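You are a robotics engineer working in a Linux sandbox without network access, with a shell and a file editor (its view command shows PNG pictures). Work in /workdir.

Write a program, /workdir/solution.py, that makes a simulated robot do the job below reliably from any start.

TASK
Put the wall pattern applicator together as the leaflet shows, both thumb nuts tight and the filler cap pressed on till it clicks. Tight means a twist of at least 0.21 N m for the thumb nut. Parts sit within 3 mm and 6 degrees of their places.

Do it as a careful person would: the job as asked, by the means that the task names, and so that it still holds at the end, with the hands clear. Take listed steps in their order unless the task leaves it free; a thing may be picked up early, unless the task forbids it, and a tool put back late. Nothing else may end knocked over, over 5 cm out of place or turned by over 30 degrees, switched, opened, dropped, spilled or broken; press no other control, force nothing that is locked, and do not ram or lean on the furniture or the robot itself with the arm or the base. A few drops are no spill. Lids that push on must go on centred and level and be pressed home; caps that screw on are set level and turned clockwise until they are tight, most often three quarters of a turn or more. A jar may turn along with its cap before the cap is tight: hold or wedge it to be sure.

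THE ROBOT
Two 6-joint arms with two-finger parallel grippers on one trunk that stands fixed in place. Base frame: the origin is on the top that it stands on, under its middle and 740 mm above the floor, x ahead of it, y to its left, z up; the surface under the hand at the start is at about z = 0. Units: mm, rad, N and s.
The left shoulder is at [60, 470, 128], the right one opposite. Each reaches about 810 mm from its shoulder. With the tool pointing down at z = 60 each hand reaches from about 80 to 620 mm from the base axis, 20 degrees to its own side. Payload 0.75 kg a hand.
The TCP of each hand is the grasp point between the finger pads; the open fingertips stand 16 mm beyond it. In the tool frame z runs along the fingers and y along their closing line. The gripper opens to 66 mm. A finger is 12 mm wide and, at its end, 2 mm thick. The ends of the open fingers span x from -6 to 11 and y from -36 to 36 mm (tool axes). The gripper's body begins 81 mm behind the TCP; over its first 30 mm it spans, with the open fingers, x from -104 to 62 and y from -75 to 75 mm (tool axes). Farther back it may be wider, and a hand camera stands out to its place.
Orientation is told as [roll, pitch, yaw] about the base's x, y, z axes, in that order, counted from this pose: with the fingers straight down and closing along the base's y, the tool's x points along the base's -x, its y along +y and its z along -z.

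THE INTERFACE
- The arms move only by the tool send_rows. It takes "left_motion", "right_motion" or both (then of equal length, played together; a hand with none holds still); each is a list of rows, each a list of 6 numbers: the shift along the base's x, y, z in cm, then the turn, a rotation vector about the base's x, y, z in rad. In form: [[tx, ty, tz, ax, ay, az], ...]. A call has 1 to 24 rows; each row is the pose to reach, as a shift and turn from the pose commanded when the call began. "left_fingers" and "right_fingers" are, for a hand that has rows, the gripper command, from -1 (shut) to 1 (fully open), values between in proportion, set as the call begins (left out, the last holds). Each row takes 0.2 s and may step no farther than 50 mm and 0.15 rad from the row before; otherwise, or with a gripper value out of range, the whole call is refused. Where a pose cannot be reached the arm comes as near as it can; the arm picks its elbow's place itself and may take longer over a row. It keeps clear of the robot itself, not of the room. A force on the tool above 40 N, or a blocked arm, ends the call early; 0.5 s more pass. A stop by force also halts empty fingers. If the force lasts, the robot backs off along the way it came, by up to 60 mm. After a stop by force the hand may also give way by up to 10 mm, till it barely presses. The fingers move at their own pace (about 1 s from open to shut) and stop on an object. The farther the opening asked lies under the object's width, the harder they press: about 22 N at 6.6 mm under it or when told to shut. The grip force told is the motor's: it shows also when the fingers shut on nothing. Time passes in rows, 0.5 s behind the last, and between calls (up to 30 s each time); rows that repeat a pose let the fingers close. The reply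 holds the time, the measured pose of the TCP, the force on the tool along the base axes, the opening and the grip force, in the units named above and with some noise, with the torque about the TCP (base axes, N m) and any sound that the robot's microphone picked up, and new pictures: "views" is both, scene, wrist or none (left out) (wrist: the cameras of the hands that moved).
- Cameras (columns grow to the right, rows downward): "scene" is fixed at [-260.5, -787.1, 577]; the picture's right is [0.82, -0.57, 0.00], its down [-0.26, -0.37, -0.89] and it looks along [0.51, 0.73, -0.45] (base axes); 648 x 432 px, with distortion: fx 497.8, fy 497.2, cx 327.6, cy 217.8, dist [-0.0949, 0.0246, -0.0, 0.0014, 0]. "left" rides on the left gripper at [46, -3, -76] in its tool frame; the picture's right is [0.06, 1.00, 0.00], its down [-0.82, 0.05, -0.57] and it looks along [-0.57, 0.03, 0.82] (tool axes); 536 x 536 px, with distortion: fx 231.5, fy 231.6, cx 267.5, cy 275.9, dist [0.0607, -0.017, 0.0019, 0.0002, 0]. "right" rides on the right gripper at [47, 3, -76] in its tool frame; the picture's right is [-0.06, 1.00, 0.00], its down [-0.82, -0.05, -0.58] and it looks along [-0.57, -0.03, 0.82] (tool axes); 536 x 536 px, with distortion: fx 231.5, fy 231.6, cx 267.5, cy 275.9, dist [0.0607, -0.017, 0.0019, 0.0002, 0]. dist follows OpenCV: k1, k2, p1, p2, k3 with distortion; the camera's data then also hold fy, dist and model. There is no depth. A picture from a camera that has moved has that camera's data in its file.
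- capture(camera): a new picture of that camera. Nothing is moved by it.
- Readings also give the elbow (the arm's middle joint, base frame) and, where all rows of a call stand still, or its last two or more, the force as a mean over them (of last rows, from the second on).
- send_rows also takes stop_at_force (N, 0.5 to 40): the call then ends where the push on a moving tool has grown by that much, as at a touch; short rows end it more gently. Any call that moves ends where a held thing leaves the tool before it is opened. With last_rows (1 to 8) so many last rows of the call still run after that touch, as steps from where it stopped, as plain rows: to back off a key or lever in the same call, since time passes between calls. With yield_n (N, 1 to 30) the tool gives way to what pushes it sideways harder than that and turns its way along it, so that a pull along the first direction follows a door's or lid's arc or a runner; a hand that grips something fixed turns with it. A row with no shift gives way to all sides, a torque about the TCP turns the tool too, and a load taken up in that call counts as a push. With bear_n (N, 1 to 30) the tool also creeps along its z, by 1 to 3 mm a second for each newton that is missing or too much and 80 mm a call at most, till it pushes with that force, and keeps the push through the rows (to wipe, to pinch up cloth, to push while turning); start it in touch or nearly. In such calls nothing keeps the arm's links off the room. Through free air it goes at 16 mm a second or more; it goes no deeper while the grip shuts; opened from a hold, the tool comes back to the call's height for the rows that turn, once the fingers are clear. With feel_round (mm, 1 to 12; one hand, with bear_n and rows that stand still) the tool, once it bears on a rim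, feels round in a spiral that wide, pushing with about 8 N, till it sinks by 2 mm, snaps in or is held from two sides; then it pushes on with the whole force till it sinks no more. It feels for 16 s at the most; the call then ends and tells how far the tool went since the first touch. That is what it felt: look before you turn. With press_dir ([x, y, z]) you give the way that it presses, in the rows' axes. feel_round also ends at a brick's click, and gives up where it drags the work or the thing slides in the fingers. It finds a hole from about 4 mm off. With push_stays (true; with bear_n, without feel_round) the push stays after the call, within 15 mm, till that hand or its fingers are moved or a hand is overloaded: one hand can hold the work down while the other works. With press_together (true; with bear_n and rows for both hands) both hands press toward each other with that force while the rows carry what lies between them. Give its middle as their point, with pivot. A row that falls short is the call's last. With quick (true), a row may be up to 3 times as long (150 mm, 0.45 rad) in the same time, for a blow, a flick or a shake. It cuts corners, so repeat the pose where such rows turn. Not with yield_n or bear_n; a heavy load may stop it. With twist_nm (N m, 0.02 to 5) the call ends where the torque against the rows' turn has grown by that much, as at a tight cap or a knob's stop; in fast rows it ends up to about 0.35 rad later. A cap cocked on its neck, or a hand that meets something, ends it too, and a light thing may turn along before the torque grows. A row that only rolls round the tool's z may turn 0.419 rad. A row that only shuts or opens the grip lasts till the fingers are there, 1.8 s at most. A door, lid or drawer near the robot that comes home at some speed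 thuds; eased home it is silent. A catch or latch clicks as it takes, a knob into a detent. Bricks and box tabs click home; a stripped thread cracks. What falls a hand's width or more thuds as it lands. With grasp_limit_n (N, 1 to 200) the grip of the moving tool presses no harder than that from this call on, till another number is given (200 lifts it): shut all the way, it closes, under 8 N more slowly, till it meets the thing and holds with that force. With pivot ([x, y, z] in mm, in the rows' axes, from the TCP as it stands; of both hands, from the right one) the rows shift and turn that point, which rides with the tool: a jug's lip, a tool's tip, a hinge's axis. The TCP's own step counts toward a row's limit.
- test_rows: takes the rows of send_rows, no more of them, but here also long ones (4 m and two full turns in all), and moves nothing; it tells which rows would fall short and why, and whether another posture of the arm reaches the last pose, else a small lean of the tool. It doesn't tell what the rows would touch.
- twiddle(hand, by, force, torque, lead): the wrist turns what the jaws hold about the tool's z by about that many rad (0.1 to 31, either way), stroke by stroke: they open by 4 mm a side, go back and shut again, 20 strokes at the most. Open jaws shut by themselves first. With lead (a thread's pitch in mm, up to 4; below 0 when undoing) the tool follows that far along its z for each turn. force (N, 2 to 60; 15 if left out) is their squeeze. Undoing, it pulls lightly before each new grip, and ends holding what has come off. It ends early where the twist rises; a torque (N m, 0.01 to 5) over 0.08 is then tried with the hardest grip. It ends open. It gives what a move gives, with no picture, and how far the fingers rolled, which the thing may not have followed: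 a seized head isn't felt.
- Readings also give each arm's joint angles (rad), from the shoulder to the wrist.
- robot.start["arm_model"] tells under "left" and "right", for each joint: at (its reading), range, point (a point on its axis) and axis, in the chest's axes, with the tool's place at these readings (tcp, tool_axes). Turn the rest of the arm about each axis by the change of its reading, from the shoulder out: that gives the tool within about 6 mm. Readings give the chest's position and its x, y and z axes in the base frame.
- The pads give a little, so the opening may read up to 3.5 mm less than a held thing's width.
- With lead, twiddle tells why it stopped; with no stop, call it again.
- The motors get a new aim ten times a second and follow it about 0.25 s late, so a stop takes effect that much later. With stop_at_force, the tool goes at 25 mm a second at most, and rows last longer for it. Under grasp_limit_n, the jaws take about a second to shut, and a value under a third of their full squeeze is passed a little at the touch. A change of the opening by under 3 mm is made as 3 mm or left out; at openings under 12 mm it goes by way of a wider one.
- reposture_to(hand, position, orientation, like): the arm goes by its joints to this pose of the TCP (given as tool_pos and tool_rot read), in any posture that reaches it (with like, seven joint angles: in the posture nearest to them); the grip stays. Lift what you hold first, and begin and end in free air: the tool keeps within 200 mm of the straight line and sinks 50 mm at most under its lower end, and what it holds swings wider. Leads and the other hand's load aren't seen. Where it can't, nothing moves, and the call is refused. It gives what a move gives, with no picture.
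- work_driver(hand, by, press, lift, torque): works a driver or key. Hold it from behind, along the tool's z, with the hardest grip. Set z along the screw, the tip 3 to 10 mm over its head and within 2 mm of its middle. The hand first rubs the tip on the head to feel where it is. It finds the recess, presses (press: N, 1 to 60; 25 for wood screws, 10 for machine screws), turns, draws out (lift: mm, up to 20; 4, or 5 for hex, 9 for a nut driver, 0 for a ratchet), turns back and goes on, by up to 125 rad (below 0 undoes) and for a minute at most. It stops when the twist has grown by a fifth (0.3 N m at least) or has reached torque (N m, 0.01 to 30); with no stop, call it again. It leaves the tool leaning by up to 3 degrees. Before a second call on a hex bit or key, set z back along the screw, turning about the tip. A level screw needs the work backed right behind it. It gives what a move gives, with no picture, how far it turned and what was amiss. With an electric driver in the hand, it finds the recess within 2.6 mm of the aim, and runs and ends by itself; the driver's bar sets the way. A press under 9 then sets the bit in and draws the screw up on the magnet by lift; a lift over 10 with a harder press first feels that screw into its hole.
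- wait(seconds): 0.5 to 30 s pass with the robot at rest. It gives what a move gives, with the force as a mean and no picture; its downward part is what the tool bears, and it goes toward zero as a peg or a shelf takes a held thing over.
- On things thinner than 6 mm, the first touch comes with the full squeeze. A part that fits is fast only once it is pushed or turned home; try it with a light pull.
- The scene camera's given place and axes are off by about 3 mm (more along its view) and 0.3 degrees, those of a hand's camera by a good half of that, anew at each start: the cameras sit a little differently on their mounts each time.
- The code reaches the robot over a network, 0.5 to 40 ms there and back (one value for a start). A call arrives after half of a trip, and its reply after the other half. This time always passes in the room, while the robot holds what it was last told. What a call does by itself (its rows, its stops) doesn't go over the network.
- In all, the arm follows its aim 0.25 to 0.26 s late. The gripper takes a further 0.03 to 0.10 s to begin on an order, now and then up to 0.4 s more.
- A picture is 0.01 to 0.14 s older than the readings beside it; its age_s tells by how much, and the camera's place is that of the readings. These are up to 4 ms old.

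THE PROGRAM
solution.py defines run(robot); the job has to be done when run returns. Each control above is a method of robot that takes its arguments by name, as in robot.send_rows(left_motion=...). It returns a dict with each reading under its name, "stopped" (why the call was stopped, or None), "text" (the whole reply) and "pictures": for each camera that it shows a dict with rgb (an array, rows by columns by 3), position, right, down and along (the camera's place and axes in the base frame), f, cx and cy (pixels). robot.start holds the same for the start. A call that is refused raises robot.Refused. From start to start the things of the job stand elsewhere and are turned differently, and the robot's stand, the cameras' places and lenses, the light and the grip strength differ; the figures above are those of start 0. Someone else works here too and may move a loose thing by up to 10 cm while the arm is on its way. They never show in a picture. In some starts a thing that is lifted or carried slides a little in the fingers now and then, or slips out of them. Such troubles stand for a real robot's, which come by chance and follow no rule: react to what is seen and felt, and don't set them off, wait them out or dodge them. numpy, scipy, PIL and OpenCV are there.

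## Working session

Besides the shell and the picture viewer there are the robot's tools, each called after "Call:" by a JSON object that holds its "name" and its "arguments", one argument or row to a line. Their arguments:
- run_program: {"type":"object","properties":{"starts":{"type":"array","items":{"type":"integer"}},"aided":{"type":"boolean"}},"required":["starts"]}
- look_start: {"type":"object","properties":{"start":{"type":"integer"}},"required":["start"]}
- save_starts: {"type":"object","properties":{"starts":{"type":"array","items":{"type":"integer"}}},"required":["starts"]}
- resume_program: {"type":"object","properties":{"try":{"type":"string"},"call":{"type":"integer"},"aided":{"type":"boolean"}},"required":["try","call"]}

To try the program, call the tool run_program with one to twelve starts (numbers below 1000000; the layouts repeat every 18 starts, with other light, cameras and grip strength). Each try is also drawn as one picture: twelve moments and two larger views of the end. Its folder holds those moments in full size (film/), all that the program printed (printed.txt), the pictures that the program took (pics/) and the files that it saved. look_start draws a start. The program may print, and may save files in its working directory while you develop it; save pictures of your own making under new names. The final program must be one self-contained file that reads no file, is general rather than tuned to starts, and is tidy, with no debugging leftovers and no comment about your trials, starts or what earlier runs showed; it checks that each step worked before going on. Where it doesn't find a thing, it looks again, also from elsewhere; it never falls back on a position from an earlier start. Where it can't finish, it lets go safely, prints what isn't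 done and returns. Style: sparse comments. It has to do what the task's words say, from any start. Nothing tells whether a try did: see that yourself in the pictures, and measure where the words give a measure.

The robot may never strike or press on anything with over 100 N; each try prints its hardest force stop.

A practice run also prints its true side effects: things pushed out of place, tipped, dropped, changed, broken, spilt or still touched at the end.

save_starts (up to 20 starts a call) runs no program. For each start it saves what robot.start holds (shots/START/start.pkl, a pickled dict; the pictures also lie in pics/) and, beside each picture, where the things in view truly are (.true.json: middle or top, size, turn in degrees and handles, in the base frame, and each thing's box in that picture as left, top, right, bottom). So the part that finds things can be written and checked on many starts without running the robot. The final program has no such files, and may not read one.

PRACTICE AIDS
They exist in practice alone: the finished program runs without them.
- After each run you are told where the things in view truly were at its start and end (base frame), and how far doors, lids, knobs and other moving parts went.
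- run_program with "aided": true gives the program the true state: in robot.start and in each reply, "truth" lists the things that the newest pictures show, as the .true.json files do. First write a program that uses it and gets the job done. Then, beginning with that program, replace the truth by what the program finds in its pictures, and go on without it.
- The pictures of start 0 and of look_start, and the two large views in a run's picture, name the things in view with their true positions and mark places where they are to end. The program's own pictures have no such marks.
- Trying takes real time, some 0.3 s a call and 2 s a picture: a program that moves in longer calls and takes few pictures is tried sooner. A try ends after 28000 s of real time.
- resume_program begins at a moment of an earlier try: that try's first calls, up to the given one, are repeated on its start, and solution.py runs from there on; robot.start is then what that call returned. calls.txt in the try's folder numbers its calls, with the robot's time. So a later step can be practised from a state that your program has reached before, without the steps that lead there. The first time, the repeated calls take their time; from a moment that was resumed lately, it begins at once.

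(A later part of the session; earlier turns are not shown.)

```bash
cd /workdir; cat p/7_job.py; cat dev0.py dev_c.py build.py
```

```text
# ---------------------------------------------------------------- the job

SURVEY = [(10, 230, 0), (80, 230, 0), (80, 400, 0), (55, 450, 25), (40, 400, 0), (20, 450, 25), (0, 400, 0)]
FRAME_VIEWS = [(330, 10, 0, 0), (250, 15, -18, -50), (240, 0, 10, -100), (260, 35, 0, -20),
               (250, 15, 18, 50), (240, 0, -10, 100), (240, 20, 0, 150)]
Move = namedtuple("Move", "cost arm hold end")


class Job:
    def __init__(self, robot):
        self.robot = robot
        self.arms = [Arm(robot, side) for side in SIDE]
        self.frame, self.parts = None, []

    def things(self, *but):
        fixed = [(TRUNK, np.eye(4)), (FRAME, self.frame), (SURROUNDINGS, self.frame)]
        return fixed + [(part.shape, part.pose) for part in self.parts if part not in but]

    def blinds(self, *but):
        shown = [part for part in self.parts if part not in but]
        return [solid for part in shown for solid in moved(part.shape.solids, part.pose)]

    # ---- getting to know the place

    def prepare(self):
        rests = [arm.solve(around_shoulder(arm, -25, 210, 300)) for arm in self.arms]
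        for arm, rest in zip(self.arms, rests):
            arm.swing(rest, opening=66)
        survey, guesses = [], None
        for arm, rest in zip(self.arms, rests):
            views = []
            for azimuth, radius, tilt in SURVEY:
                arm.swing(arm.solve(around_shoulder(arm, azimuth, radius, 300, tilt)))
                views.append(arm.look())
            arm.swing(rest)
            find_mount(arm, views)
            for view in views:
                view.update()
            survey += views
        rough = frame_outline(survey)
        if rough is None:
            raise Trouble("the frame is not to be seen")
        guesses = [rough @ turn(k * math.pi / 2 * Z) @ shift(-26) for k in range(4)]
        for arm, rest in zip(self.arms, rests):
            for distance, tilt, lean, spin in FRAME_VIEWS:
                q = viewpoint(arm, rough[:3, 3] + TOP * Z, distance, tilt, lean, spin)
                if q is not None:
                    arm.swing(q)
                    survey.append(arm.look())
                    seen = sight_frame(survey[-1], guesses, len(arm.sightings) < 3)
                    if seen is not None:
                        self.frame = calibrate(self.arms, seen if self.frame is None else self.frame)
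                        guesses = [self.frame]
            arm.swing(rest)
            arm.parked = True
            if len(arm.sightings) < 3:
                raise Trouble("the frame is not recognised")
        for view in survey[:2 * len(SURVEY)]:
            view.update()
            if view.shows(apply(self.frame, FRAME.points)).mean() > 0.5:
                sight_frame(view, guesses, False)
        self.frame = calibrate(self.arms, self.frame)
        for view in survey:
            view.update()
        return survey

    # ---- moving about

    def aloft(self, arm, tool, height):
        """The pose above this one, with hand and load at that height, drawn in as the reach needs it."""
        points = [finger_corners(arm.width)[0], finger_corners(arm.width)[1], PALM_CORNERS]
        if arm.load:
            points.append(apply(arm.held, arm.load.shape.cloud))
        M = shift(z=max(0, height - apply(tool, np.concatenate(points))[:, 2].min())) @ tool
        inward = -turn(heading(arm, tool[:3, 3]) * Z)[:3, 0]
        for back in range(0, 200, 8):
            for way in inward, -inward:
                if arm.solve(shift(*back * way) @ M) is not None:
                    return shift(*back * way) @ M
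        raise Trouble("out of reach")

    def route(self, arm, goal):
        things = self.things(arm.load)
        for height in 108, 150, 210, 280:
            up, over = self.aloft(arm, arm.tool(), height), self.aloft(arm, goal, height)
            first, last = arm.solve(up), arm.solve(over)
            for inward in 0, 0.3, 0.6:
                via = (first + last) / 2 + inward * np.array([0, -1, 1, 0, 0, 0])
                across = arm.arc(first, via)[:-2] + arm.arc(via, last) if inward else arm.arc(first, last)
                if all(self.clear(arm, arm.tool(q), things) for q in across):
                    return arm.straight(arm.tool(), up)[:-2] + across[:-1] + arm.straight(over, goal)
        raise Trouble("no clear way")

    def clear(self, arm, tool, things):
        if room(tool, arm.width, things) < 5:
            return False
        if arm.load:
            points = apply(tool @ arm.held, arm.load.shape.cloud[::5])
            return all(clearance(shape.solids, apply(inv(M), points)) > 9 for shape, M in things)
        return True

    def park(self, arm):
        if not arm.parked:
            arm.follow(self.route(arm, around_shoulder(arm, -25, 210, 300)))
            arm.parked = True

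    def travel(self, arm, goal, **options):
        for other in self.arms:
            if other is not arm and not other.load:
                self.park(other)
        arm.parked = False
        arm.follow(self.route(arm, goal), **options)

    # ---- planning

    def moves(self, part, ends):
        """Every way of either arm to hold the part at one of these poses, easiest first."""
        found = [Move(strain(arm, end @ hold.pose), arm, hold, end)
                 for arm in self.arms for hold in part.kind.holds for end in ends]
        return sorted((move._replace(cost=move.cost + move.hold.cost) for move in found if move.cost is not None),
                      key=lambda move: move.cost)

    def roomy(self, part, hold, pose, seated):
        if seated:
            return passable(shift(z=part.kind.loose) @ pose @ hold.pose, hold.width + 3, self.things(part), 0.5)
        return passable(pose @ hold.pose, hold.width + 8, self.things(part), 1.0)

    def plan(self, part, ends):
        """The next move that brings the part to one of the ends, or to a free spot on the way."""
        takes, puts = self.moves(part, [part.pose]), self.moves(part, ends)
        take_cost = {(move.arm, id(move.hold)): move.cost for move in takes}
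        direct = [put._replace(cost=put.cost + take_cost[put.arm, id(put.hold)])
                  for put in puts if (put.arm, id(put.hold)) in take_cost]
        blocked = set()
        for move in sorted(direct, key=lambda move: move.cost):
            if move.cost < 5 and id(move.hold) not in blocked:
                if not self.roomy(part, move.hold, part.pose, False):
                    blocked.add(id(move.hold))
                elif self.roomy(part, move.hold, move.end, True):
                    return move, True
        takes = list(itertools.islice((m for m in takes if self.roomy(part, m.hold, m.end, False)), 10))
        puts = list(itertools.islice((m for m in puts if self.roomy(part, m.hold, m.end, True)), 6))
        options = []
        for spot in self.spots(part):
            for yaw in range(0, 360, 30):
                pose = shift(*spot) @ turn(yaw * DEG * Z)
                leave, fetch = ([m._replace(cost=m.cost + cost, end=pose) for m in some
                                 if (cost := strain(m.arm, pose @ m.hold.pose)) is not None] for some in (takes, puts))
                if leave and fetch:
                    options.append([min(some, key=lambda move: move.cost) for some in (leave, fetch)])
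        for leave, fetch in sorted(options, key=lambda pair: pair[0].cost + pair[1].cost):
            if all(self.roomy(part, move.hold, move.end, False) for move in (leave, fetch)):
                return leave, False
        raise Trouble("no way to hold it")

    def spots(self, part):
        """Free places on the table that lie well within both arms' reach."""
        radius = norm(part.shape.cloud[:, :2], axis=1).max()
        cloud = np.concatenate([apply(M, shape.cloud) for shape, M in self.things(part)])
        cloud = cloud[cloud[:, 2] < 120, :2]
        grid = [np.array(p, float) for p in itertools.product(range(80, 460, 20), range(-340, 341, 20))]
        grid.sort(key=lambda p: norm(p - (60, 0)) + 0.5 * abs(p[1]))
        spots = []
        for p in grid:
            if all(norm(p - other) > 50 for other in spots) and norm(cloud - p, axis=1).min() > radius + 25:
                spots.append(p)
        return spots[:16]

    # ---- handling

    def sight(self, arm, part, tool):
        """Measures the part from two places on the way down to it."""
        places = [shift(z=65) @ tool @ shift(x, y, -15) for x, y in ((0, 60), (0, -60), (50, 0), (-50, 0), (0, 0))]
        things, views = self.things(), []
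        aside = [M for M in places if arm.solve(M) is not None and room(M, 66, things) > 15]
        for M in aside[:1] + [shift(z=35) @ tool]:
            if views:
                arm.line(M)
            else:
                self.travel(arm, M, opening=66)
            views.append(arm.look())
        guesses = [shift(z=z) @ part.pose @ turn(a * Z) for a in (-0.12, 0, 0.12) for z in (-3, 0, 3)]
        found = best_fit(part.shape, search(part.shape, guesses, views, 9, 1), views,
                         [4, 4, 4, 0.005, 0.005, 0.2], blinds=self.blinds(part))
        trace_log("pick", part, views[-1], found, np.r_[found.pose[:3, 3] - part.pose[:3, 3], 0, 0, 0])
        if found.score < 0.5:
            raise Trouble("it is not where it was")
        part.pose = found.pose

    def pick(self, arm, part, hold):
        self.sight(arm, part, part.pose @ hold.pose)
        tool = part.pose @ hold.pose
        openings = [min(66, hold.width + more) for more in (16, 12, 8)]
        opening = max(openings, key=lambda w: min(4, room(tool, w, self.things(part))))
        above = apply(part.pose, part.shape.cloud)[:, 2].max() - apply(tool, 16.6 * Z)[2]
        above = min(above, 24) + 3 if opening < hold.width + 16 else 12
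        arm.line(shift(z=above + 5) @ tool, 10, opening=opening)
        miss = arm.align(shift(z=above) @ tool, 12 * Z, 0.8)
        arm.slide(-(above + miss[2]) * Z)
        arm.grip(0)
        trace_log("gripped", arm.width, arm.squeeze, log(inv(tool) @ arm.tool()))
        if not hold.width - 4 < arm.width < hold.width + 2:
            raise Trouble("the grip missed")
        slip = log(shift(z=-12) @ inv(arm.tool()) @ tool @ shift(z=12)) * [1, 0, 1, 0, 1, 0]
        arm.load, arm.held = part, shift(z=12) @ exp(slip) @ shift(z=-12) @ inv(hold.pose)

    def see_load(self, arm, view):
        """Measures how the part sits in the fingers."""
        part, pads = arm.load, view.tool @ shift(2, 0, 11)
        options = dict(blinds=moved(FRAME.solids, self.frame), axes=pads)
        guess = view.tool @ arm.held
        found = fit(part.shape, guess, [view], [0.4, 0.2, 0.4, 0.006, 0.015, 0.006], (3, 2, 1.5), **options)
        if found.score < 0.8:
            slides = [pads @ shift(x, 0, z) @ turn(a * Y) @ inv(pads) @ guess
                      for x in (-3, 0, 3) for z in (-3, 0, 3) for a in (-0.3, -0.15, 0, 0.15, 0.3)]
            other = best_fit(part.shape, slides, [view], [2, 0.2, 2, 0.006, 0.1, 0.006], **options)
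            trace_log("slide?", part, view, other, log(inv(pads) @ other.pose @ inv(guess) @ pads))
            if other.score > found.score + 0.12:
                found = other
        trace_log("load", part, view, found, log(inv(pads) @ found.pose @ inv(guess) @ pads))
        arm.held = inv(view.tool) @ found.pose
        part.pose = found.pose

    def see_frame(self, view):
        found = fit(FRAME, self.frame, [view], [1.5, 1.5, 1.5, 0.004, 0.004, 0.004], blinds=self.blinds(),
                    axes=placed(np.eye(4), view.tool[:3, 3]))
        trace_log("frame", None, view, found, log(inv(view.tool) @ found.pose @ inv(self.frame) @ view.tool))
        return found.pose

    def release(self, arm, opening):
        arm.load.pose = arm.tool() @ arm.held
        arm.grip(opening)
        arm.load = None
        arm.line(shift(z=25) @ arm.tool(), 12)

    def put_down(self, arm, pose, hold):
        part = arm.load
        self.travel(arm, shift(z=20) @ pose @ inv(arm.held))
        self.see_load(arm, arm.look())
        arm.line(shift(z=8) @ pose @ inv(arm.held), 10)
        for _ in range(6):
            before = arm.tool()[2, 3]
            arm.slide(-2.5 * Z)
            if before - arm.tool()[2, 3] < 1.2 and (arm.tool() @ arm.held)[2, 3] < 4:
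                break
        trace_log("put", (arm.tool() @ arm.held)[:3, 3] - pose[:3, 3], arm.force)
        self.release(arm, hold.width + 12)
        part.pose = placed(pose, part.pose[:3, 3])

    def fetch(self, part, seat):
        """Takes the part in a grip that suits its seat."""
        for _ in range(4):
            move, direct = self.plan(part, [self.frame @ seat @ twin for twin in part.kind.twins])
            trace_log("plan", part.kind.name, direct, move.arm.side, move.cost, move.hold.cost, move.end[:3, 3])
            self.pick(move.arm, part, move.hold)
            if direct:
                return move.arm, move.hold, inv(self.frame) @ move.end
            self.put_down(move.arm, move.end, move.hold)
        raise Trouble("no way to bring it")

    def line_up(self, arm, seat):
        """Brings the load above its seat and returns that seat as seen from there."""
        height = arm.load.kind.entry
        self.travel(arm, shift(z=height + 14) @ self.frame @ seat @ inv(arm.held))
        view = arm.look()
        self.see_load(arm, view)
        goal = self.see_frame(view) @ seat
        arm.line(shift(z=height + 7) @ goal @ inv(arm.held), 10)
        return goal

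    def enter(self, arm, goal, depth, offset=(0, 0, 0)):
        """Lowers the load from just above its seat; tells how high above the seat it got to."""
        height = arm.load.kind.entry + 2.5
        miss = arm.align(shift(z=height) @ goal @ shift(*offset) @ inv(arm.held), arm.held[:3, 3],
                         angle=min(0.02, 0.5 / norm(arm.load.shape.cloud, axis=1).max()))
        trace_log("aligned", miss, log(inv(goal) @ arm.tool() @ arm.held)[3:] / DEG)
        arm.slide(-(2.5 + miss[2] + depth) * Z)
        trace_log("entered", log(inv(goal) @ arm.tool() @ arm.held) * [1, 1, 1, 57, 57, 57], arm.force)
        return (arm.tool() @ arm.held)[2, 3] - goal[2, 3]

    def insert(self, arm, seat):
        kind = arm.load.kind
        for k, (x, y) in enumerate([(0, 0), (0, 0), (1.3, 0), (-1.3, 0), (0, 1.3), (0, -1.3)]):
            if k % 3 == 0:
                goal = self.line_up(arm, seat)
            height = self.enter(arm, goal, 5, (x, y, 0))
            if height < kind.entry - 2.5:
                arm.slide((kind.loose - height) * Z)
                height = (arm.tool() @ arm.held)[2, 3] - goal[2, 3]
                trace_log("sunk", log(inv(goal) @ arm.tool() @ arm.held) * [1, 1, 1, 57, 57, 57], arm.force)
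                return goal
            arm.line(shift(z=kind.entry + 7) @ goal @ inv(arm.held), 10)
        raise Trouble("it does not go in")


import pickle
np.set_printoptions(precision=2, suppress=True, linewidth=170)
class Tap:
    """records every call"""
    def __init__(s, robot):
        s.r = robot; s.start = robot.start; s.Refused = robot.Refused; s.calls = [('start', {}, s.strip(robot.start))]
    def strip(s, d):
        d = dict(d)
        if d.get('pictures'): d['pictures'] = {k: {**v, 'rgb': cv2.imencode('.png', v['rgb'])[1]} for k, v in d['pictures'].items()}
        return d
    def __getattr__(s, name):
        def f(**kw):
            r = getattr(s.r, name)(**kw); s.calls.append((name, kw, s.strip(r))); return r
        return f
    def save(s, extra=None): pickle.dump((s.calls, extra), open('log.pkl', 'wb'))
LOG = []; TAP = [None]
def trace_log(tag, *a):
    n = len(TAP[0].calls) - 1
    if len(a) > 2 and isinstance(a[1], View):
        part, v, f = a[:3]
        LOG.append((n, tag, part.kind.name if part else 'frame', v.arm.side, v.tool, v.pose, v.width, f.pose))
        a = (part.kind.name if part else '', 'score %.2f/%d' % (f.score, f.count), *[x * [1, 1, 1, 57.3, 57.3, 57.3] for x in a[3:]])
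    TXT.append(' '.join([str(n), tag] + [('%.2f' % x if isinstance(x, float) else str(x)) for x in a]))
TXT = []
KINDS = {'bearing block': BLOCK, 'keeper bar': BAR, 'paint wiper': WIPER, 'thumb nut': NUT, 'filler cap': CAP, 'pattern roller': ROLLER, 'sponge roller': ROLLER, 'scoop roller': ROLLER}
def truth_parts(truth):
    out = []
    for t in truth:
        k = KINDS.get(t['name'])
        if k:
            M = shift(*t['centre']) @ turn((t['yaw'] + 90) * DEG * Z) @ shift(z=0 if k is ROLLER else -t['size'][2] / 2)
            out.append(Part(k, M)); out[-1].name = t['name']
    return out
def truth_near(robot, point):
    T = [c[2]['truth'] for c in robot.calls if 'truth' in c[2]][-1]
    t = min(T, key=lambda t: norm(np.array(t['centre']) - point)); return (t['name'], t['centre'], t['yaw'], t['tilt'])
def finish(robot, extra=None):
    open('log.txt', 'w').write('\n'.join(TXT) + '\n'); robot.save((LOG, extra))
import traceback
def setup(robot):
    job = Job(robot); job.prepare(); job.parts = truth_parts(robot.start['truth'])
    T = [t for t in robot.start['truth'] if t['name'] == 'applicator frame'][0]
    off = job.frame[:3, 3] * [1, 1, 0] - (np.array(T['centre']) * [1, 1, 0] - [72, 0, 0]); trace_log('offset', off)
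    for p in job.parts: p.pose = shift(*off) @ p.pose
    job.off = off
    return job
def reseed(job, part):
    job.arms[0].robot.capture(camera='scene')
    new = [p for p in truth_parts(TAP[0].calls[-1][2]['truth']) if p.name == part.name]
    for p in new: p.pose = shift(*job.off) @ p.pose
    new = [p for p in new if all(norm(p.pose[:3, 3] - o.pose[:3, 3]) > 12 for o in job.parts if o is not part)]
    if new: part.pose = min(new, key=lambda p: norm(p.pose[:3, 3] - part.pose[:3, 3])).pose
def run(robot):
    robot = TAP[0] = Tap(robot)
    try:
        job = setup(robot); N = lambda n: [p for p in job.parts if p.name == n]
        blocks = sorted(N('bearing block'), key=lambda p: -p.pose[1, 3])
        todo = [(p, shift(x, s * RAIL, 44)) for p, (s, x) in zip(blocks, itertools.product((1, -1), (52, 0, -52)))]
        todo += [(N(n + ' roller')[0], shift(x, 0, 60.5)) for n, x in (('sponge', 0), ('pattern', -52), ('scoop', 52))]
        todo += [(N('paint wiper')[0], shift(SLOT, 0, 36))]
        todo += [(p, shift(0, s * RAIL, 70)) for p, s in zip(sorted(N('keeper bar'), key=lambda p: -p.pose[1, 3]), (1, -1))]
        for part, seat0 in todo:
          for attempt in range(2):
            try:
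                arm, hold, seat = job.fetch(part, seat0)
                goal = job.insert(arm, seat)
                if part.kind is WIPER:
                    for k in range(3): arm.slide(-3 * Z); trace_log('more', (arm.tool() @ arm.held)[2, 3], arm.force)
                job.release(arm, hold.width + 6); part.pose = job.frame @ seat
                v = arm.look(); trace_log('truth', truth_near(robot, part.pose[:3, 3]))
                f = fit(part.shape, goal, [v], [1, 1, 3, .03, .03, .03], blinds=moved(FRAME.solids, job.frame) + job.blinds(part)); trace_log('seen', part, v, f, log(inv(goal) @ f.pose))
                break
            except Trouble as e:
                trace_log('TROUBLE', e)
                for a in job.arms: a.grip(66); a.load = None
                reseed(job, part)
        for a in job.arms: job.park(a)
    except Exception: trace_log(traceback.format_exc())
    finally: finish(robot)
import sys,glob
s=''.join(open(f).read() for f in sorted(glob.glob('p/*.py')))
open('src.py','w').write(s)
for f in sys.argv[1:]: s+=open(f).read()
open('solution.py','w').write(s)
compile(s,'solution.py','exec')
```

```bash
cd /workdir; cat rl.py rp.py sh.py off.py; ls runs; ls runs/015_start10; tail -30 runs/015_start10/printed.txt
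```

```text
import pickle,cv2,numpy as np,glob
from mont import mont
np.set_printoptions(precision=2,suppress=True,linewidth=190)
def load(run):
    calls,extra=pickle.load(open(glob.glob(f'runs/{run}/log.pkl')[0],'rb'))
    for c in calls:
        for p in (c[2].get('pictures') or {}).values(): p['rgb']=cv2.imdecode(p['rgb'],1)
    return calls,extra
def pictures(calls): return [(i,c[1]['camera'],c[2]['pictures'][c[1]['camera']]) for i,c in enumerate(calls) if c[0]=='capture']
from rl import *
import src,time,os
exec(open('dev0.py').read(),src.__dict__)
from src import *
class Replay:
    def __init__(s,calls): s.calls=calls[:1];s.all=calls;s.start=calls[0][2]
    def __getattr__(s,name):
        def f(**kw):
            c=s.all[len(s.calls)];assert c[0]==name,(name,c[0],len(s.calls));s.calls.append(c);return c[2]
        return f
def prepared(run):
    calls,_=load(run);r=src.TAP[0]=Replay(calls);job=Job(r);V=job.prepare();return job,V,calls
def truth_of(job,calls):
    T0=calls[0][2]['truth'];parts=truth_parts(T0);T=[t for t in T0 if t['name']=='applicator frame'][0]
    off=job.frame[:3,3]*[1,1,0]-(np.array(T['centre'])*[1,1,0]-[72,0,0])
    for p in parts: p.pose=shift(*off)@p.pose
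    return parts
def later_views(job,calls,n0):
    A={a.side:a for a in job.arms};V=[]
    for n,(name,kw,rep) in list(enumerate(calls))[n0:]:
        if name=='capture':
            a=A[kw['camera']];p=rep['pictures'][a.side];V.append(View(a,p));V[-1].n=n
        elif 't' in rep:
            for a in job.arms: a.read(rep)
    return V
"""show logged fits: python3 sh.py run n1 n2 ... [-c cols] [-r radius]"""
from rl import *
import src,sys
from src import *
KN={k.name:k.shape for k in vars(src).values() if isinstance(k,Kind)};KN['frame']=FRAME
class FA: pass
def mkview(calls,LOG,n):
    p=list(calls[n][2]['pictures'].values())[0];es=[e for e in LOG if e[0]==n]
    a=FA();a.q=np.zeros(6);a.width=es[0][6] if es else 66;T=es[0][4] if es else np.eye(4);a.tool=lambda q:T;a.mount=inv(T)@es[0][5] if es else np.eye(4)
    return View(a,p),es
def show(run,ns,r=130,cols=3,sz=600,gam=.7,plain=False,centre=None):
    calls,(LOG,_)=load(run);ims=[]
    for n in ns:
        while calls[n][0]!='capture': n-=1
        v,es=mkview(calls,LOG,n);c=np.array([268,215.]);pts=[]
        for e in es:
            p=trace(v,KN[e[2]],e[7],())[1];pts.append(p)
            if e[2]!='frame' and len(p): c=(p.min(0)+p.max(0))/2
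        if centre is not None: c=np.array(centre,float)
        sc=sz/(2*r);A=np.array([[sc,0,sz/2-c[0]*sc],[0,sc,sz/2-c[1]*sc]])
        im=cv2.warpAffine((255*(v.rgb[:,:,::-1]/255)**gam).astype('u1'),A,(sz,sz),flags=cv2.INTER_CUBIC)
        for p,col in zip(pts,[(0,0,255),(255,0,255),(255,255,0)]*5):
            for q in (p*sc+A[:,2]) if not plain else []: cv2.circle(im,tuple(np.round(q*16).astype(int)),18,col,-1,cv2.LINE_AA,4)
        ims.append(im)
    mont(ims,'v/a.png',cols,labels=[str(n) for n in ns])
if __name__=='__main__':
    import argparse;P=argparse.ArgumentParser();P.add_argument('run');P.add_argument('n',type=int,nargs='+');P.add_argument('-r',type=int,default=130);P.add_argument('-c',type=int,default=3);P.add_argument('-s',type=int,default=500);P.add_argument('-p',action='store_true')
    a=P.parse_args();show(a.run,a.n,a.r,a.c,a.s,plain=a.p)
from rl import *
import src
from src import *
import time
class R: pass
def views(run):
    c,e=load(run);r=R();r.start=c[0][2];arms={s:Arm(r,s) for s in SIDE};V=[]
    for n,kw,rep in c[1:]:
        if n=='capture':
            a=arms[kw['camera']];p=rep['pictures'][a.side];a.note(camera_pose(p)@inv(a.given_mount));V.append(View(a,p))
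        elif 't' in rep:
            for a in arms.values(): a.read(rep)
    return c,list(arms.values()),V
def draw(v,items,sc=2,crop=None,rows=330,blinds=(),free=False):
    im=cv2.resize(v.rgb[:,:,::-1],None,fx=sc,fy=sc,interpolation=cv2.INTER_CUBIC);uv=np.array([[268,200]])
    if free:
        m=cv2.resize(v.free.astype('u1'),None,fx=sc,fy=sc,interpolation=0);im[cv2.morphologyEx(m,cv2.MORPH_GRADIENT,np.ones((2,2)))>0]=(255,255,0)
    for sh,M in items:
        _,p,_=trace(v,sh,M,blinds);uv=p if len(p) else uv
        for q in p: cv2.circle(im,tuple(np.round(((q+.5)*sc-.5)*16).astype(int)),12,(0,0,255),-1,cv2.LINE_AA,4)
    if crop:
        c=(np.median(uv,0)*sc).astype(int).clip(crop,int(536*sc)-crop);return im[c[1]-crop:c[1]+crop,c[0]-crop:c[0]+crop]
    return im[:int(rows*sc)]
002_start1
003_start0
004_start0
005_start1
005_start12
005_start9
006_start0
006_start13
007_start0
007_start9
008_start0
009_start0
010_start0
011_start0
011_start3
011_start9
012_start9
013_start0
014_start0
014_start9
015_start0
015_start10
015_start2
calls.txt
film
film.png
log.pkl
log.txt
pics
printed.txt
solution.py
```

```bash
cd /workdir; tail -60 runs/015_start10/log.txt; echo ------; tail -50 runs/015_start2/log.txt
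```

```text
298 gripped 48.70 28.80 [-0.14 -0.93  1.04  0.01  0.   -0.  ]
300 load roller score 0.96/48 [-0.    0.01 -0.81 -0.    0.36  0.19]
300 frame  score 0.98/57 [-1.82  0.82  0.58  0.09 -0.07  0.29]
305 aligned [-0.11  0.42 -1.44] [-0.1   0.01  0.04]
306 entered [-0.73  0.84  9.47 -0.11 -0.1   0.23] [ 3.9 -4.  -1.4]
307 sunk [-0.71  0.36  6.16 -0.23 -0.22  0.21] [ 3.9 -3.1  0.6]
310 truth ('scoop roller', [367.0, 85.0, 64.0], -90.0, 9)
310 seen roller score 1.00/56 [ 0.78 -0.02  3.75  1.22 -0.    0.22]
310 plan wiper True right 2.89 1.00 [402.96  80.77  36.  ]
317 pick wiper score 0.58/256 [ 0.93  4.03 -3.54  0.    0.    0.  ]
322 gripped 11.30 28.90 [ 0.47  0.87  0.93 -0.01 -0.   -0.01]
324 slide? wiper score 0.78/68 [-2.51 -0.4  -3.57  0.07 -0.61  0.52]
324 load wiper score 0.78/68 [-2.51 -0.4  -3.57  0.07 -0.61  0.52]
324 frame  score 0.49/74 [ 0.23  0.35 -0.39  0.04 -0.01  0.04]
330 aligned [ 0.42 -0.08  2.28] [ 0.25 -0.03 -0.04]
331 entered [ 0.85  1.16 20.82  0.65 -0.27  0.03] [1.6 3.  2. ]
337 aligned [0.12 0.11 2.58] [ 0.25 -0.03  0.02]
338 entered [ 0.2   1.31 19.6   0.59 -0.08 -0.03] [-0.4  1.7  2.6]
345 aligned [0.71 0.76 0.57] [ 0.19 -0.03  0.07]
346 entered [ 2.29  1.1  21.3   0.59 -0.17  0.01] [ 0.  -0.6  6.5]
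349 slide? wiper score 0.75/63 [ 2.48  0.04 -0.81 -0.01  0.53 -0.07]
349 load wiper score 0.63/68 [-0.03  0.03 -0.   -0.01  0.02 -0.05]
349 frame  score 0.49/81 [ 0.5   0.47 -0.53  0.05 -0.03  0.08]
356 aligned [-0.1  -0.27  1.92] [ 0.21 -0.16  0.02]
357 entered [-1.06  0.89 17.06  0.62 -0.3  -0.13] [3.3 6.7 1.6]
358 sunk [-0.46  3.14 13.25  1.65 -0.72 -0.05] [2.5 3.5 6.8]
359 more 49.40 [2.2 2.  8.3]
360 more 49.45 [0.4 2.6 7.8]
361 more 49.46 [-0.8 -1.3  7.1]
364 truth ('applicator frame', [387.0, 80.0, 48.0], -90.0, 0)
364 seen wiper score 0.42/78 [-0.53  0.15  5.09  1.47 -1.22  0.57]
364 plan keeper bar True left 1.88 0.11 [316.82 187.66  70.  ]
371 pick keeper bar score 0.95/264 [ 0.08 -0.22 -0.09  0.    0.    0.  ]
377 gripped 19.10 29.00 [ 0.88 -0.13 -0.92 -0.   -0.01 -0.01]
377 Traceback (most recent call last):
  File "solution.py", line 1202, in run
    goal = job.insert(arm, seat)
  File "solution.py", line 1126, in insert
    goal = self.line_up(arm, seat)
  File "solution.py", line 1105, in line_up
    self.travel(arm, shift(z=height + 14) @ self.frame @ seat @ inv(arm.held))
    ~~~~~~~~~~~^^^^^^^^^^^^^^^^^^^^^^^^^^^^^^^^^^^^^^^^^^^^^^^^^^^^^^^^^^^^^^^
  File "solution.py", line 953, in travel
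    arm.follow(self.route(arm, goal), **options)
    ~~~~~~~~~~^^^^^^^^^^^^^^^^^^^^^^^^^^^^^^^^^^
  File "solution.py", line 195, in follow
    self.send(self.rows(aims[k:k + 24]), **options)
    ~~~~~~~~~^^^^^^^^^^^^^^^^^^^^^^^^^^^^^^^^^^^^^^
  File "solution.py", line 174, in send
    self.read(self.robot.send_rows(**options))
              ~~~~~~~~~~~~~~~~~~~~^^^^^^^^^^^
  File "solution.py", line 1149, in f
    r = getattr(s.r, name)(**kw); s.calls.append((name, kw, s.strip(r))); return r
           ~~~~~~~~~~~~^^
Refused: row 1 steps farther than a row can; nothing moved

------
262 truth ('pattern roller', [262.0, -21.0, 61.0], -90.0, 9)
262 seen roller score 0.68/56 [-0.49  0.    1.1  -0.35 -0.   -0.32]
262 plan roller True left 2.67 0.89 [370.85 -23.39  60.5 ]
266 pick roller score 0.90/126 [ 3.31 -2.99 -0.47  0.    0.    0.  ]
271 gripped 48.80 29.90 [ 0.76 -0.4   0.34  0.01 -0.    0.  ]
273 slide? roller score 0.98/60 [ 3.07 -0.02 -2.81 -0.01 -0.14 -0.03]
273 load roller score 0.98/60 [ 3.07 -0.02 -2.81 -0.01 -0.14 -0.03]
273 frame  score 0.90/52 [ 0.33 -1.39  0.55  0.03  0.03  0.05]
280 aligned [-0.13  0.    3.01] [-0.03 -0.19 -0.04]
281 entered [-0.1  -0.12 10.98 -0.19 -0.47 -0.21] [ 2.7 -2.5 -0.7]
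282 sunk [-0.45 -0.11  4.16 -0.31 -0.68 -0.35] [ 2.3 -3.1 -1.2]
285 truth ('scoop roller', [366.0, -19.0, 61.0], -90.0, 9)
285 seen roller score 0.76/59 [-0.04 -0.    0.03 -0.64 -0.    0.38]
285 plan wiper True right 0.65 0.11 [404.85 -23.95  36.  ]
292 pick wiper score 0.58/276 [-3.94 -2.79  2.65  0.    0.    0.  ]
296 gripped 11.10 29.90 [-0.29  0.22  0.53 -0.    0.   -0.  ]
298 slide? wiper score 0.87/79 [-0.35 -0.36  2.81 -0.05 -1.02  0.13]
298 load wiper score 0.87/79 [-0.35 -0.36  2.81 -0.05 -1.02  0.13]
298 frame  score 0.63/82 [ 0.    0.56 -1.04  0.06  0.03  0.09]
304 aligned [ 0.41  0.38 -0.37] [ 0.26 -0.17  0.12]
305 entered [ 0.5   0.11 15.93  0.26 -0.17  0.16] [ 1.2  0.6 -1.1]
306 sunk [ 0.25 -0.04  2.74  0.34 -0.27  0.1 ] [-1.6 -0.8  2.3]
307 more 39.46 [1.  0.  8.8]
308 more 39.64 [-0.7  0.9 11.7]
309 more 39.64 [-0.8 -0.5 12.5]
312 truth ('applicator frame', [386.0, -20.0, 48.0], -90.0, 0)
312 seen wiper score 0.70/132 [-0.53 -0.29  5.68 -1.71  1.3  -0.36]
312 plan keeper bar False right 0.68 0.00 [120. 100.   0.]
316 pick keeper bar score 0.87/320 [-4.16  1.24 -0.73  0.    0.    0.  ]
321 gripped 19.10 30.20 [-0.07  0.25  0.29  0.    0.   -0.01]
324 load keeper bar score 0.88/109 [-0.16 -0.05 -0.46 -0.   -0.4   0.53]
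327 put [-0.17 -0.37  3.33] [ 1.2  4.5 -1.5]
329 plan keeper bar True left 0.16 0.00 [320.63  84.46  70.  ]
336 pick keeper bar score 0.81/299 [-0.33 -0.54 -2.72  0.    0.    0.  ]
341 gripped 19.10 29.90 [-0.18 -1.71  0.05  0.   -0.   -0.  ]
344 load keeper bar score 0.91/110 [ 0.04  0.04 -0.54 -0.01 -0.55 -0.  ]
344 frame  score 1.00/2 [-0.45  0.02 -0.61  0.   -0.05 -0.  ]
350 aligned [-0.04  0.09  0.15] [-0.19 -0.22  0.26]
351 entered [-0.84 -0.54 15.44 -0.26 -0.2   0.15] [0.4 0.  0.1]
352 sunk [-1.26 -0.76  1.31 -0.25 -0.16  0.18] [ 0.5 -0.2  0.9]
355 truth ('keeper bar', [315.0, 87.0, 75.0], -90.0, 0)
355 seen keeper bar score 0.97/119 [-1.01 -0.3  -1.22 -0.05  0.49  0.25]
355 plan keeper bar True right 0.12 0.00 [ 317.09 -129.51   70.  ]
360 pick keeper bar score 0.91/290 [-6.75 -0.62  0.31  0.    0.    0.  ]
365 gripped 19.10 30.20 [ 0.04 -0.68  0.6   0.    0.   -0.01]
366 TROUBLE stopped in row 5 (right hand): the held thing left the tool; the commanded pose is now the measured one
369 plan keeper bar True right 0.12 0.00 [ 317.09 -129.51   70.  ]
373 pick keeper bar score 0.65/333 [ -6.35 -10.96   0.25   0.     0.     0.  ]
378 gripped 19.10 30.40 [-0.83 -0.52  0.14  0.    0.   -0.  ]
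379 TROUBLE stopped in row 10 (right hand): the held thing left the tool; the commanded pose is now the measured one
```

View /workdir/runs/015_start0/film.png

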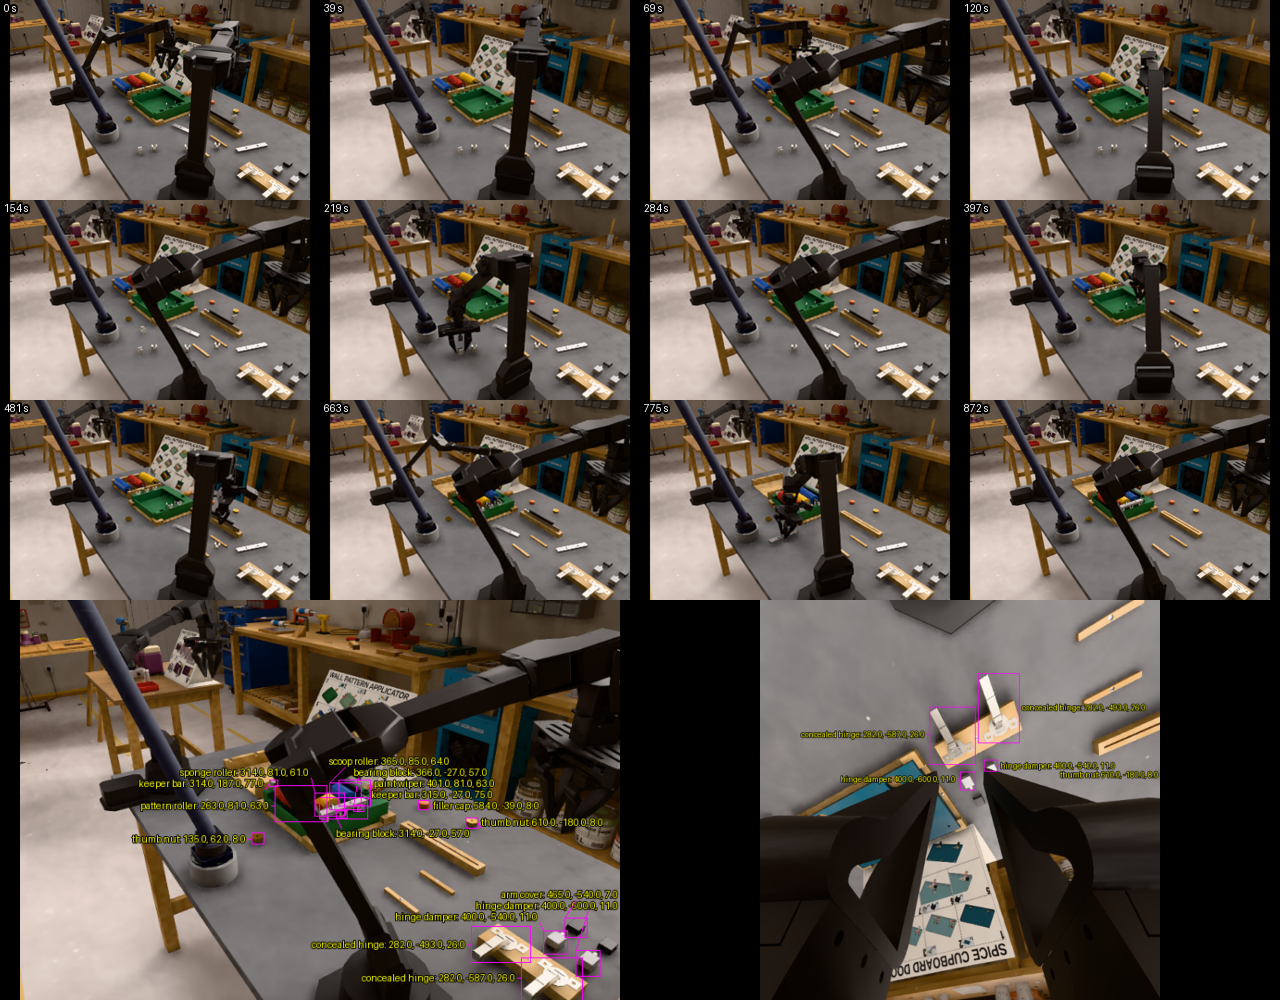

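```bash
cd /workdir; grep -n -A75 "plan roller" runs/015_start0/log.txt | head -110; python3 sh.py 015_start2 292 298 312 360 373 355 -r 200 -s 520
```

```text
94:298 plan roller True left 0.32 0.00 [312.61  77.04  60.5 ]
95-305 pick roller score 0.83/126 [-0.09  2.   -0.1   0.    0.    0.  ]
96-313 gripped 49.00 21.90 [-0.23 -0.67  1.5  -0.   -0.01 -0.01]
97-315 load roller score 1.00/49 [-0.    0.1  -0.37 -0.   -0.1   0.43]
98-315 frame  score 0.82/95 [-0.01 -0.35 -0.9   0.08 -0.05 -0.03]
99-320 aligned [-0.07  0.44  0.77] [-0.05 -0.05 -0.22]
100-321 entered [ 0.24 -0.23  8.38 -0.05 -0.06 -0.19] [ 0.9 -1.   1.2]
101-322 sunk [ 0.16 -0.31  4.59 -0.04 -0.06 -0.18] [0.9 1.2 1.5]
102-325 truth ('sponge roller', [315.0, 80.0, 61.0], -90.0, 9)
103-325 seen roller score 1.00/60 [-0.04  0.    1.38 -0.51 -0.   -0.07]
104:325 plan roller True left 1.11 0.44 [260.61  77.26  60.5 ]
105-329 pick roller score 0.77/117 [ 0.15 -4.   -0.86  0.    0.    0.  ]
106-334 gripped 49.00 21.90 [-0.42  0.01  0.4  -0.    0.    0.01]
107-336 slide? roller score 0.77/48 [-0.46 -0.04  0.04  0.02  0.03 -0.15]
108-336 load roller score 0.73/48 [-0.   -0.05 -0.02  0.01 -0.12 -0.13]
109-336 frame  score 0.90/126 [-0.02 -0.28 -1.38  0.14 -0.06  0.07]
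110-341 aligned [-0.35 -0.19 -0.69] [ 0.19 -0.11 -0.14]
111-342 entered [-0.64  0.26  9.13  0.19 -0.12 -0.11] [ 0.4 -0.3 -0.2]
112-343 sunk [-0.49 -0.32  5.05  0.19 -0.13 -0.21] [-0.2 -1.2 -0.2]
113-346 truth ('pattern roller', [263.0, 83.0, 64.0], -90.0, 9)
114-346 seen roller score 0.68/56 [-0.2  -0.    3.2   0.52  0.   -0.25]
115:346 plan roller True left 1.31 0.44 [364.61  76.83  60.5 ]
116-350 pick roller score 0.62/133 [-2.07 -6.   -1.4   0.    0.    0.  ]
117-355 gripped 49.00 21.60 [-0.02 -0.16  0.98  0.    0.01 -0.01]
118-357 load roller score 0.92/48 [-0.    0.04 -0.15 -0.    0.21  0.2 ]
119-357 frame  score 0.96/56 [-1.61 -0.2   0.33  0.06 -0.08  0.21]
120-361 aligned [-0.5   0.08  0.16] [-0.06  0.01  0.03]
121-362 entered [-1.99 -0.7  10.44 -0.16 -0.1   0.06] [ 3.8 -3.5 -0.1]
122-363 sunk [-2.07 -1.05  5.03 -0.33 -0.22  0.2 ] [ 4.5 -4.5  0.5]
123-366 truth ('scoop roller', [366.0, 85.0, 64.0], -90.0, 9)
124-366 seen roller score 0.98/58 [ 0.18  0.   -0.39  0.63 -0.    0.53]
125-366 plan wiper True right 2.76 1.00 [398.61  76.68  36.  ]
126-373 pick wiper score 0.66/249 [-3.62 -2.57 -0.83  0.    0.    0.  ]
127-377 gripped 11.20 21.60 [-0.48  0.17 -0.74 -0.   -0.    0.  ]
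128-379 slide? wiper score 0.77/64 [ 2.27 -0.21  1.05 -0.08 -5.4  -0.14]
129-379 load wiper score 0.77/64 [ 2.27 -0.21  1.05 -0.08 -5.4  -0.14]
130-379 frame  score 0.51/75 [ 0.78  1.48  0.07 -0.11  0.1  -0.11]
131-386 aligned [ 0.42 -0.15 -0.96] [-0.41  0.02  0.09]
132-387 entered [ 0.6  -0.2  17.9  -0.18 -0.03  0.19] [2.9 4.6 0. ]
133-394 aligned [ 0.01 -0.14 -6.35] [-0.46  0.12 -0.09]
134-395 entered [-0.38 -0.5  14.16 -0.57  0.17 -0.05] [ 4.4  7.5 -0.9]
135-396 sunk [ 0.31  0.24  8.29  0.11 -0.15 -0.01] [3.9 5.3 0.6]
136-397 more 40.06 [5.  4.9 1.6]
137-398 more 39.16 [3.3 2.7 1.1]
138-399 more 38.54 [2.9 3.9 3.5]
139-402 truth ('applicator frame', [386.0, 80.0, 48.0], -90.0, 0)
140-402 seen wiper score 0.70/117 [-0.45  0.09  8.55  0.48  1.34 -0.33]
141-402 plan keeper bar False right 0.43 0.11 [ 120. -100.    0.]
142-406 pick keeper bar score 0.93/307 [-2.3  -0.24 -0.85  0.    0.    0.  ]
143-411 gripped 19.00 22.40 [-0.46 -0.18 -0.25 -0.    0.01 -0.01]
144-414 load keeper bar score 0.90/118 [-0.09 -0.05 -0.19 -0.07 -0.5   0.41]
145-419 put [-0.21 -0.29 -0.2 ] [-1.7 -2.   6.7]
146-421 plan keeper bar True left 1.01 0.00 [313.06 184.04  70.  ]
147-428 pick keeper bar score 0.83/270 [ 0.9  -0.68  2.04  0.    0.    0.  ]
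148-435 gripped 19.00 21.90 [-0.07 -0.97 -3.86  0.   -0.01  0.01]
149-437 load keeper bar score 0.92/112 [-0.06  0.02 -0.5  -0.02  0.07 -0.02]
150-437 frame  score 1.00/6 [ 1.15  0.01 -0.19  0.    0.05  0.01]
151-440 aligned [ 0.21  0.13 -0.43] [0.16 0.27 0.19]
152-441 entered [ 0.73 -0.56 14.29  0.15  0.16  0.22] [-0.6  0.5 -0.2]
153-442 sunk [-0.01 -0.05  3.48  0.13  0.4   0.27] [-0.3  1.3  2.5]
154-445 truth ('keeper bar', [314.0, 187.0, 77.0], 91.0, 2)
155-445 seen keeper bar score 0.94/120 [-0.76 -0.18  2.94  0.17  1.6   1.07]
156-445 plan keeper bar True right 0.23 0.00 [312.16 -29.95  70.  ]
157-450 pick keeper bar score 0.93/310 [-4.42 -1.06 -2.08  0.    0.    0.  ]
158-454 gripped 19.00 22.00 [ 0.21 -0.31 -0.3   0.   -0.   -0.  ]
159-456 load keeper bar score 0.82/109 [ 0.19 -0.04 -0.12  0.01 -0.18  0.05]
160-456 frame  score 0.00/2 [ 0.06  0.    0.08  0.    0.01 -0.  ]
161-460 aligned [-0.13  0.11  1.8 ] [-0.29  0.2   0.06]
162-461 entered [ 0.08  0.21 17.2  -0.35  0.25  0.01] [0.6 2.3 0.3]
163-462 sunk [ 0.16  0.44  4.57 -0.76  0.46  0.14] [-0.9  1.3  0.8]
164-465 truth ('keeper bar', [315.0, -27.0, 75.0], 90.0, 0)
165-465 seen keeper bar score 0.95/114 [ 0.    0.56 -0.6  -0.15 -0.26  0.1 ]
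```

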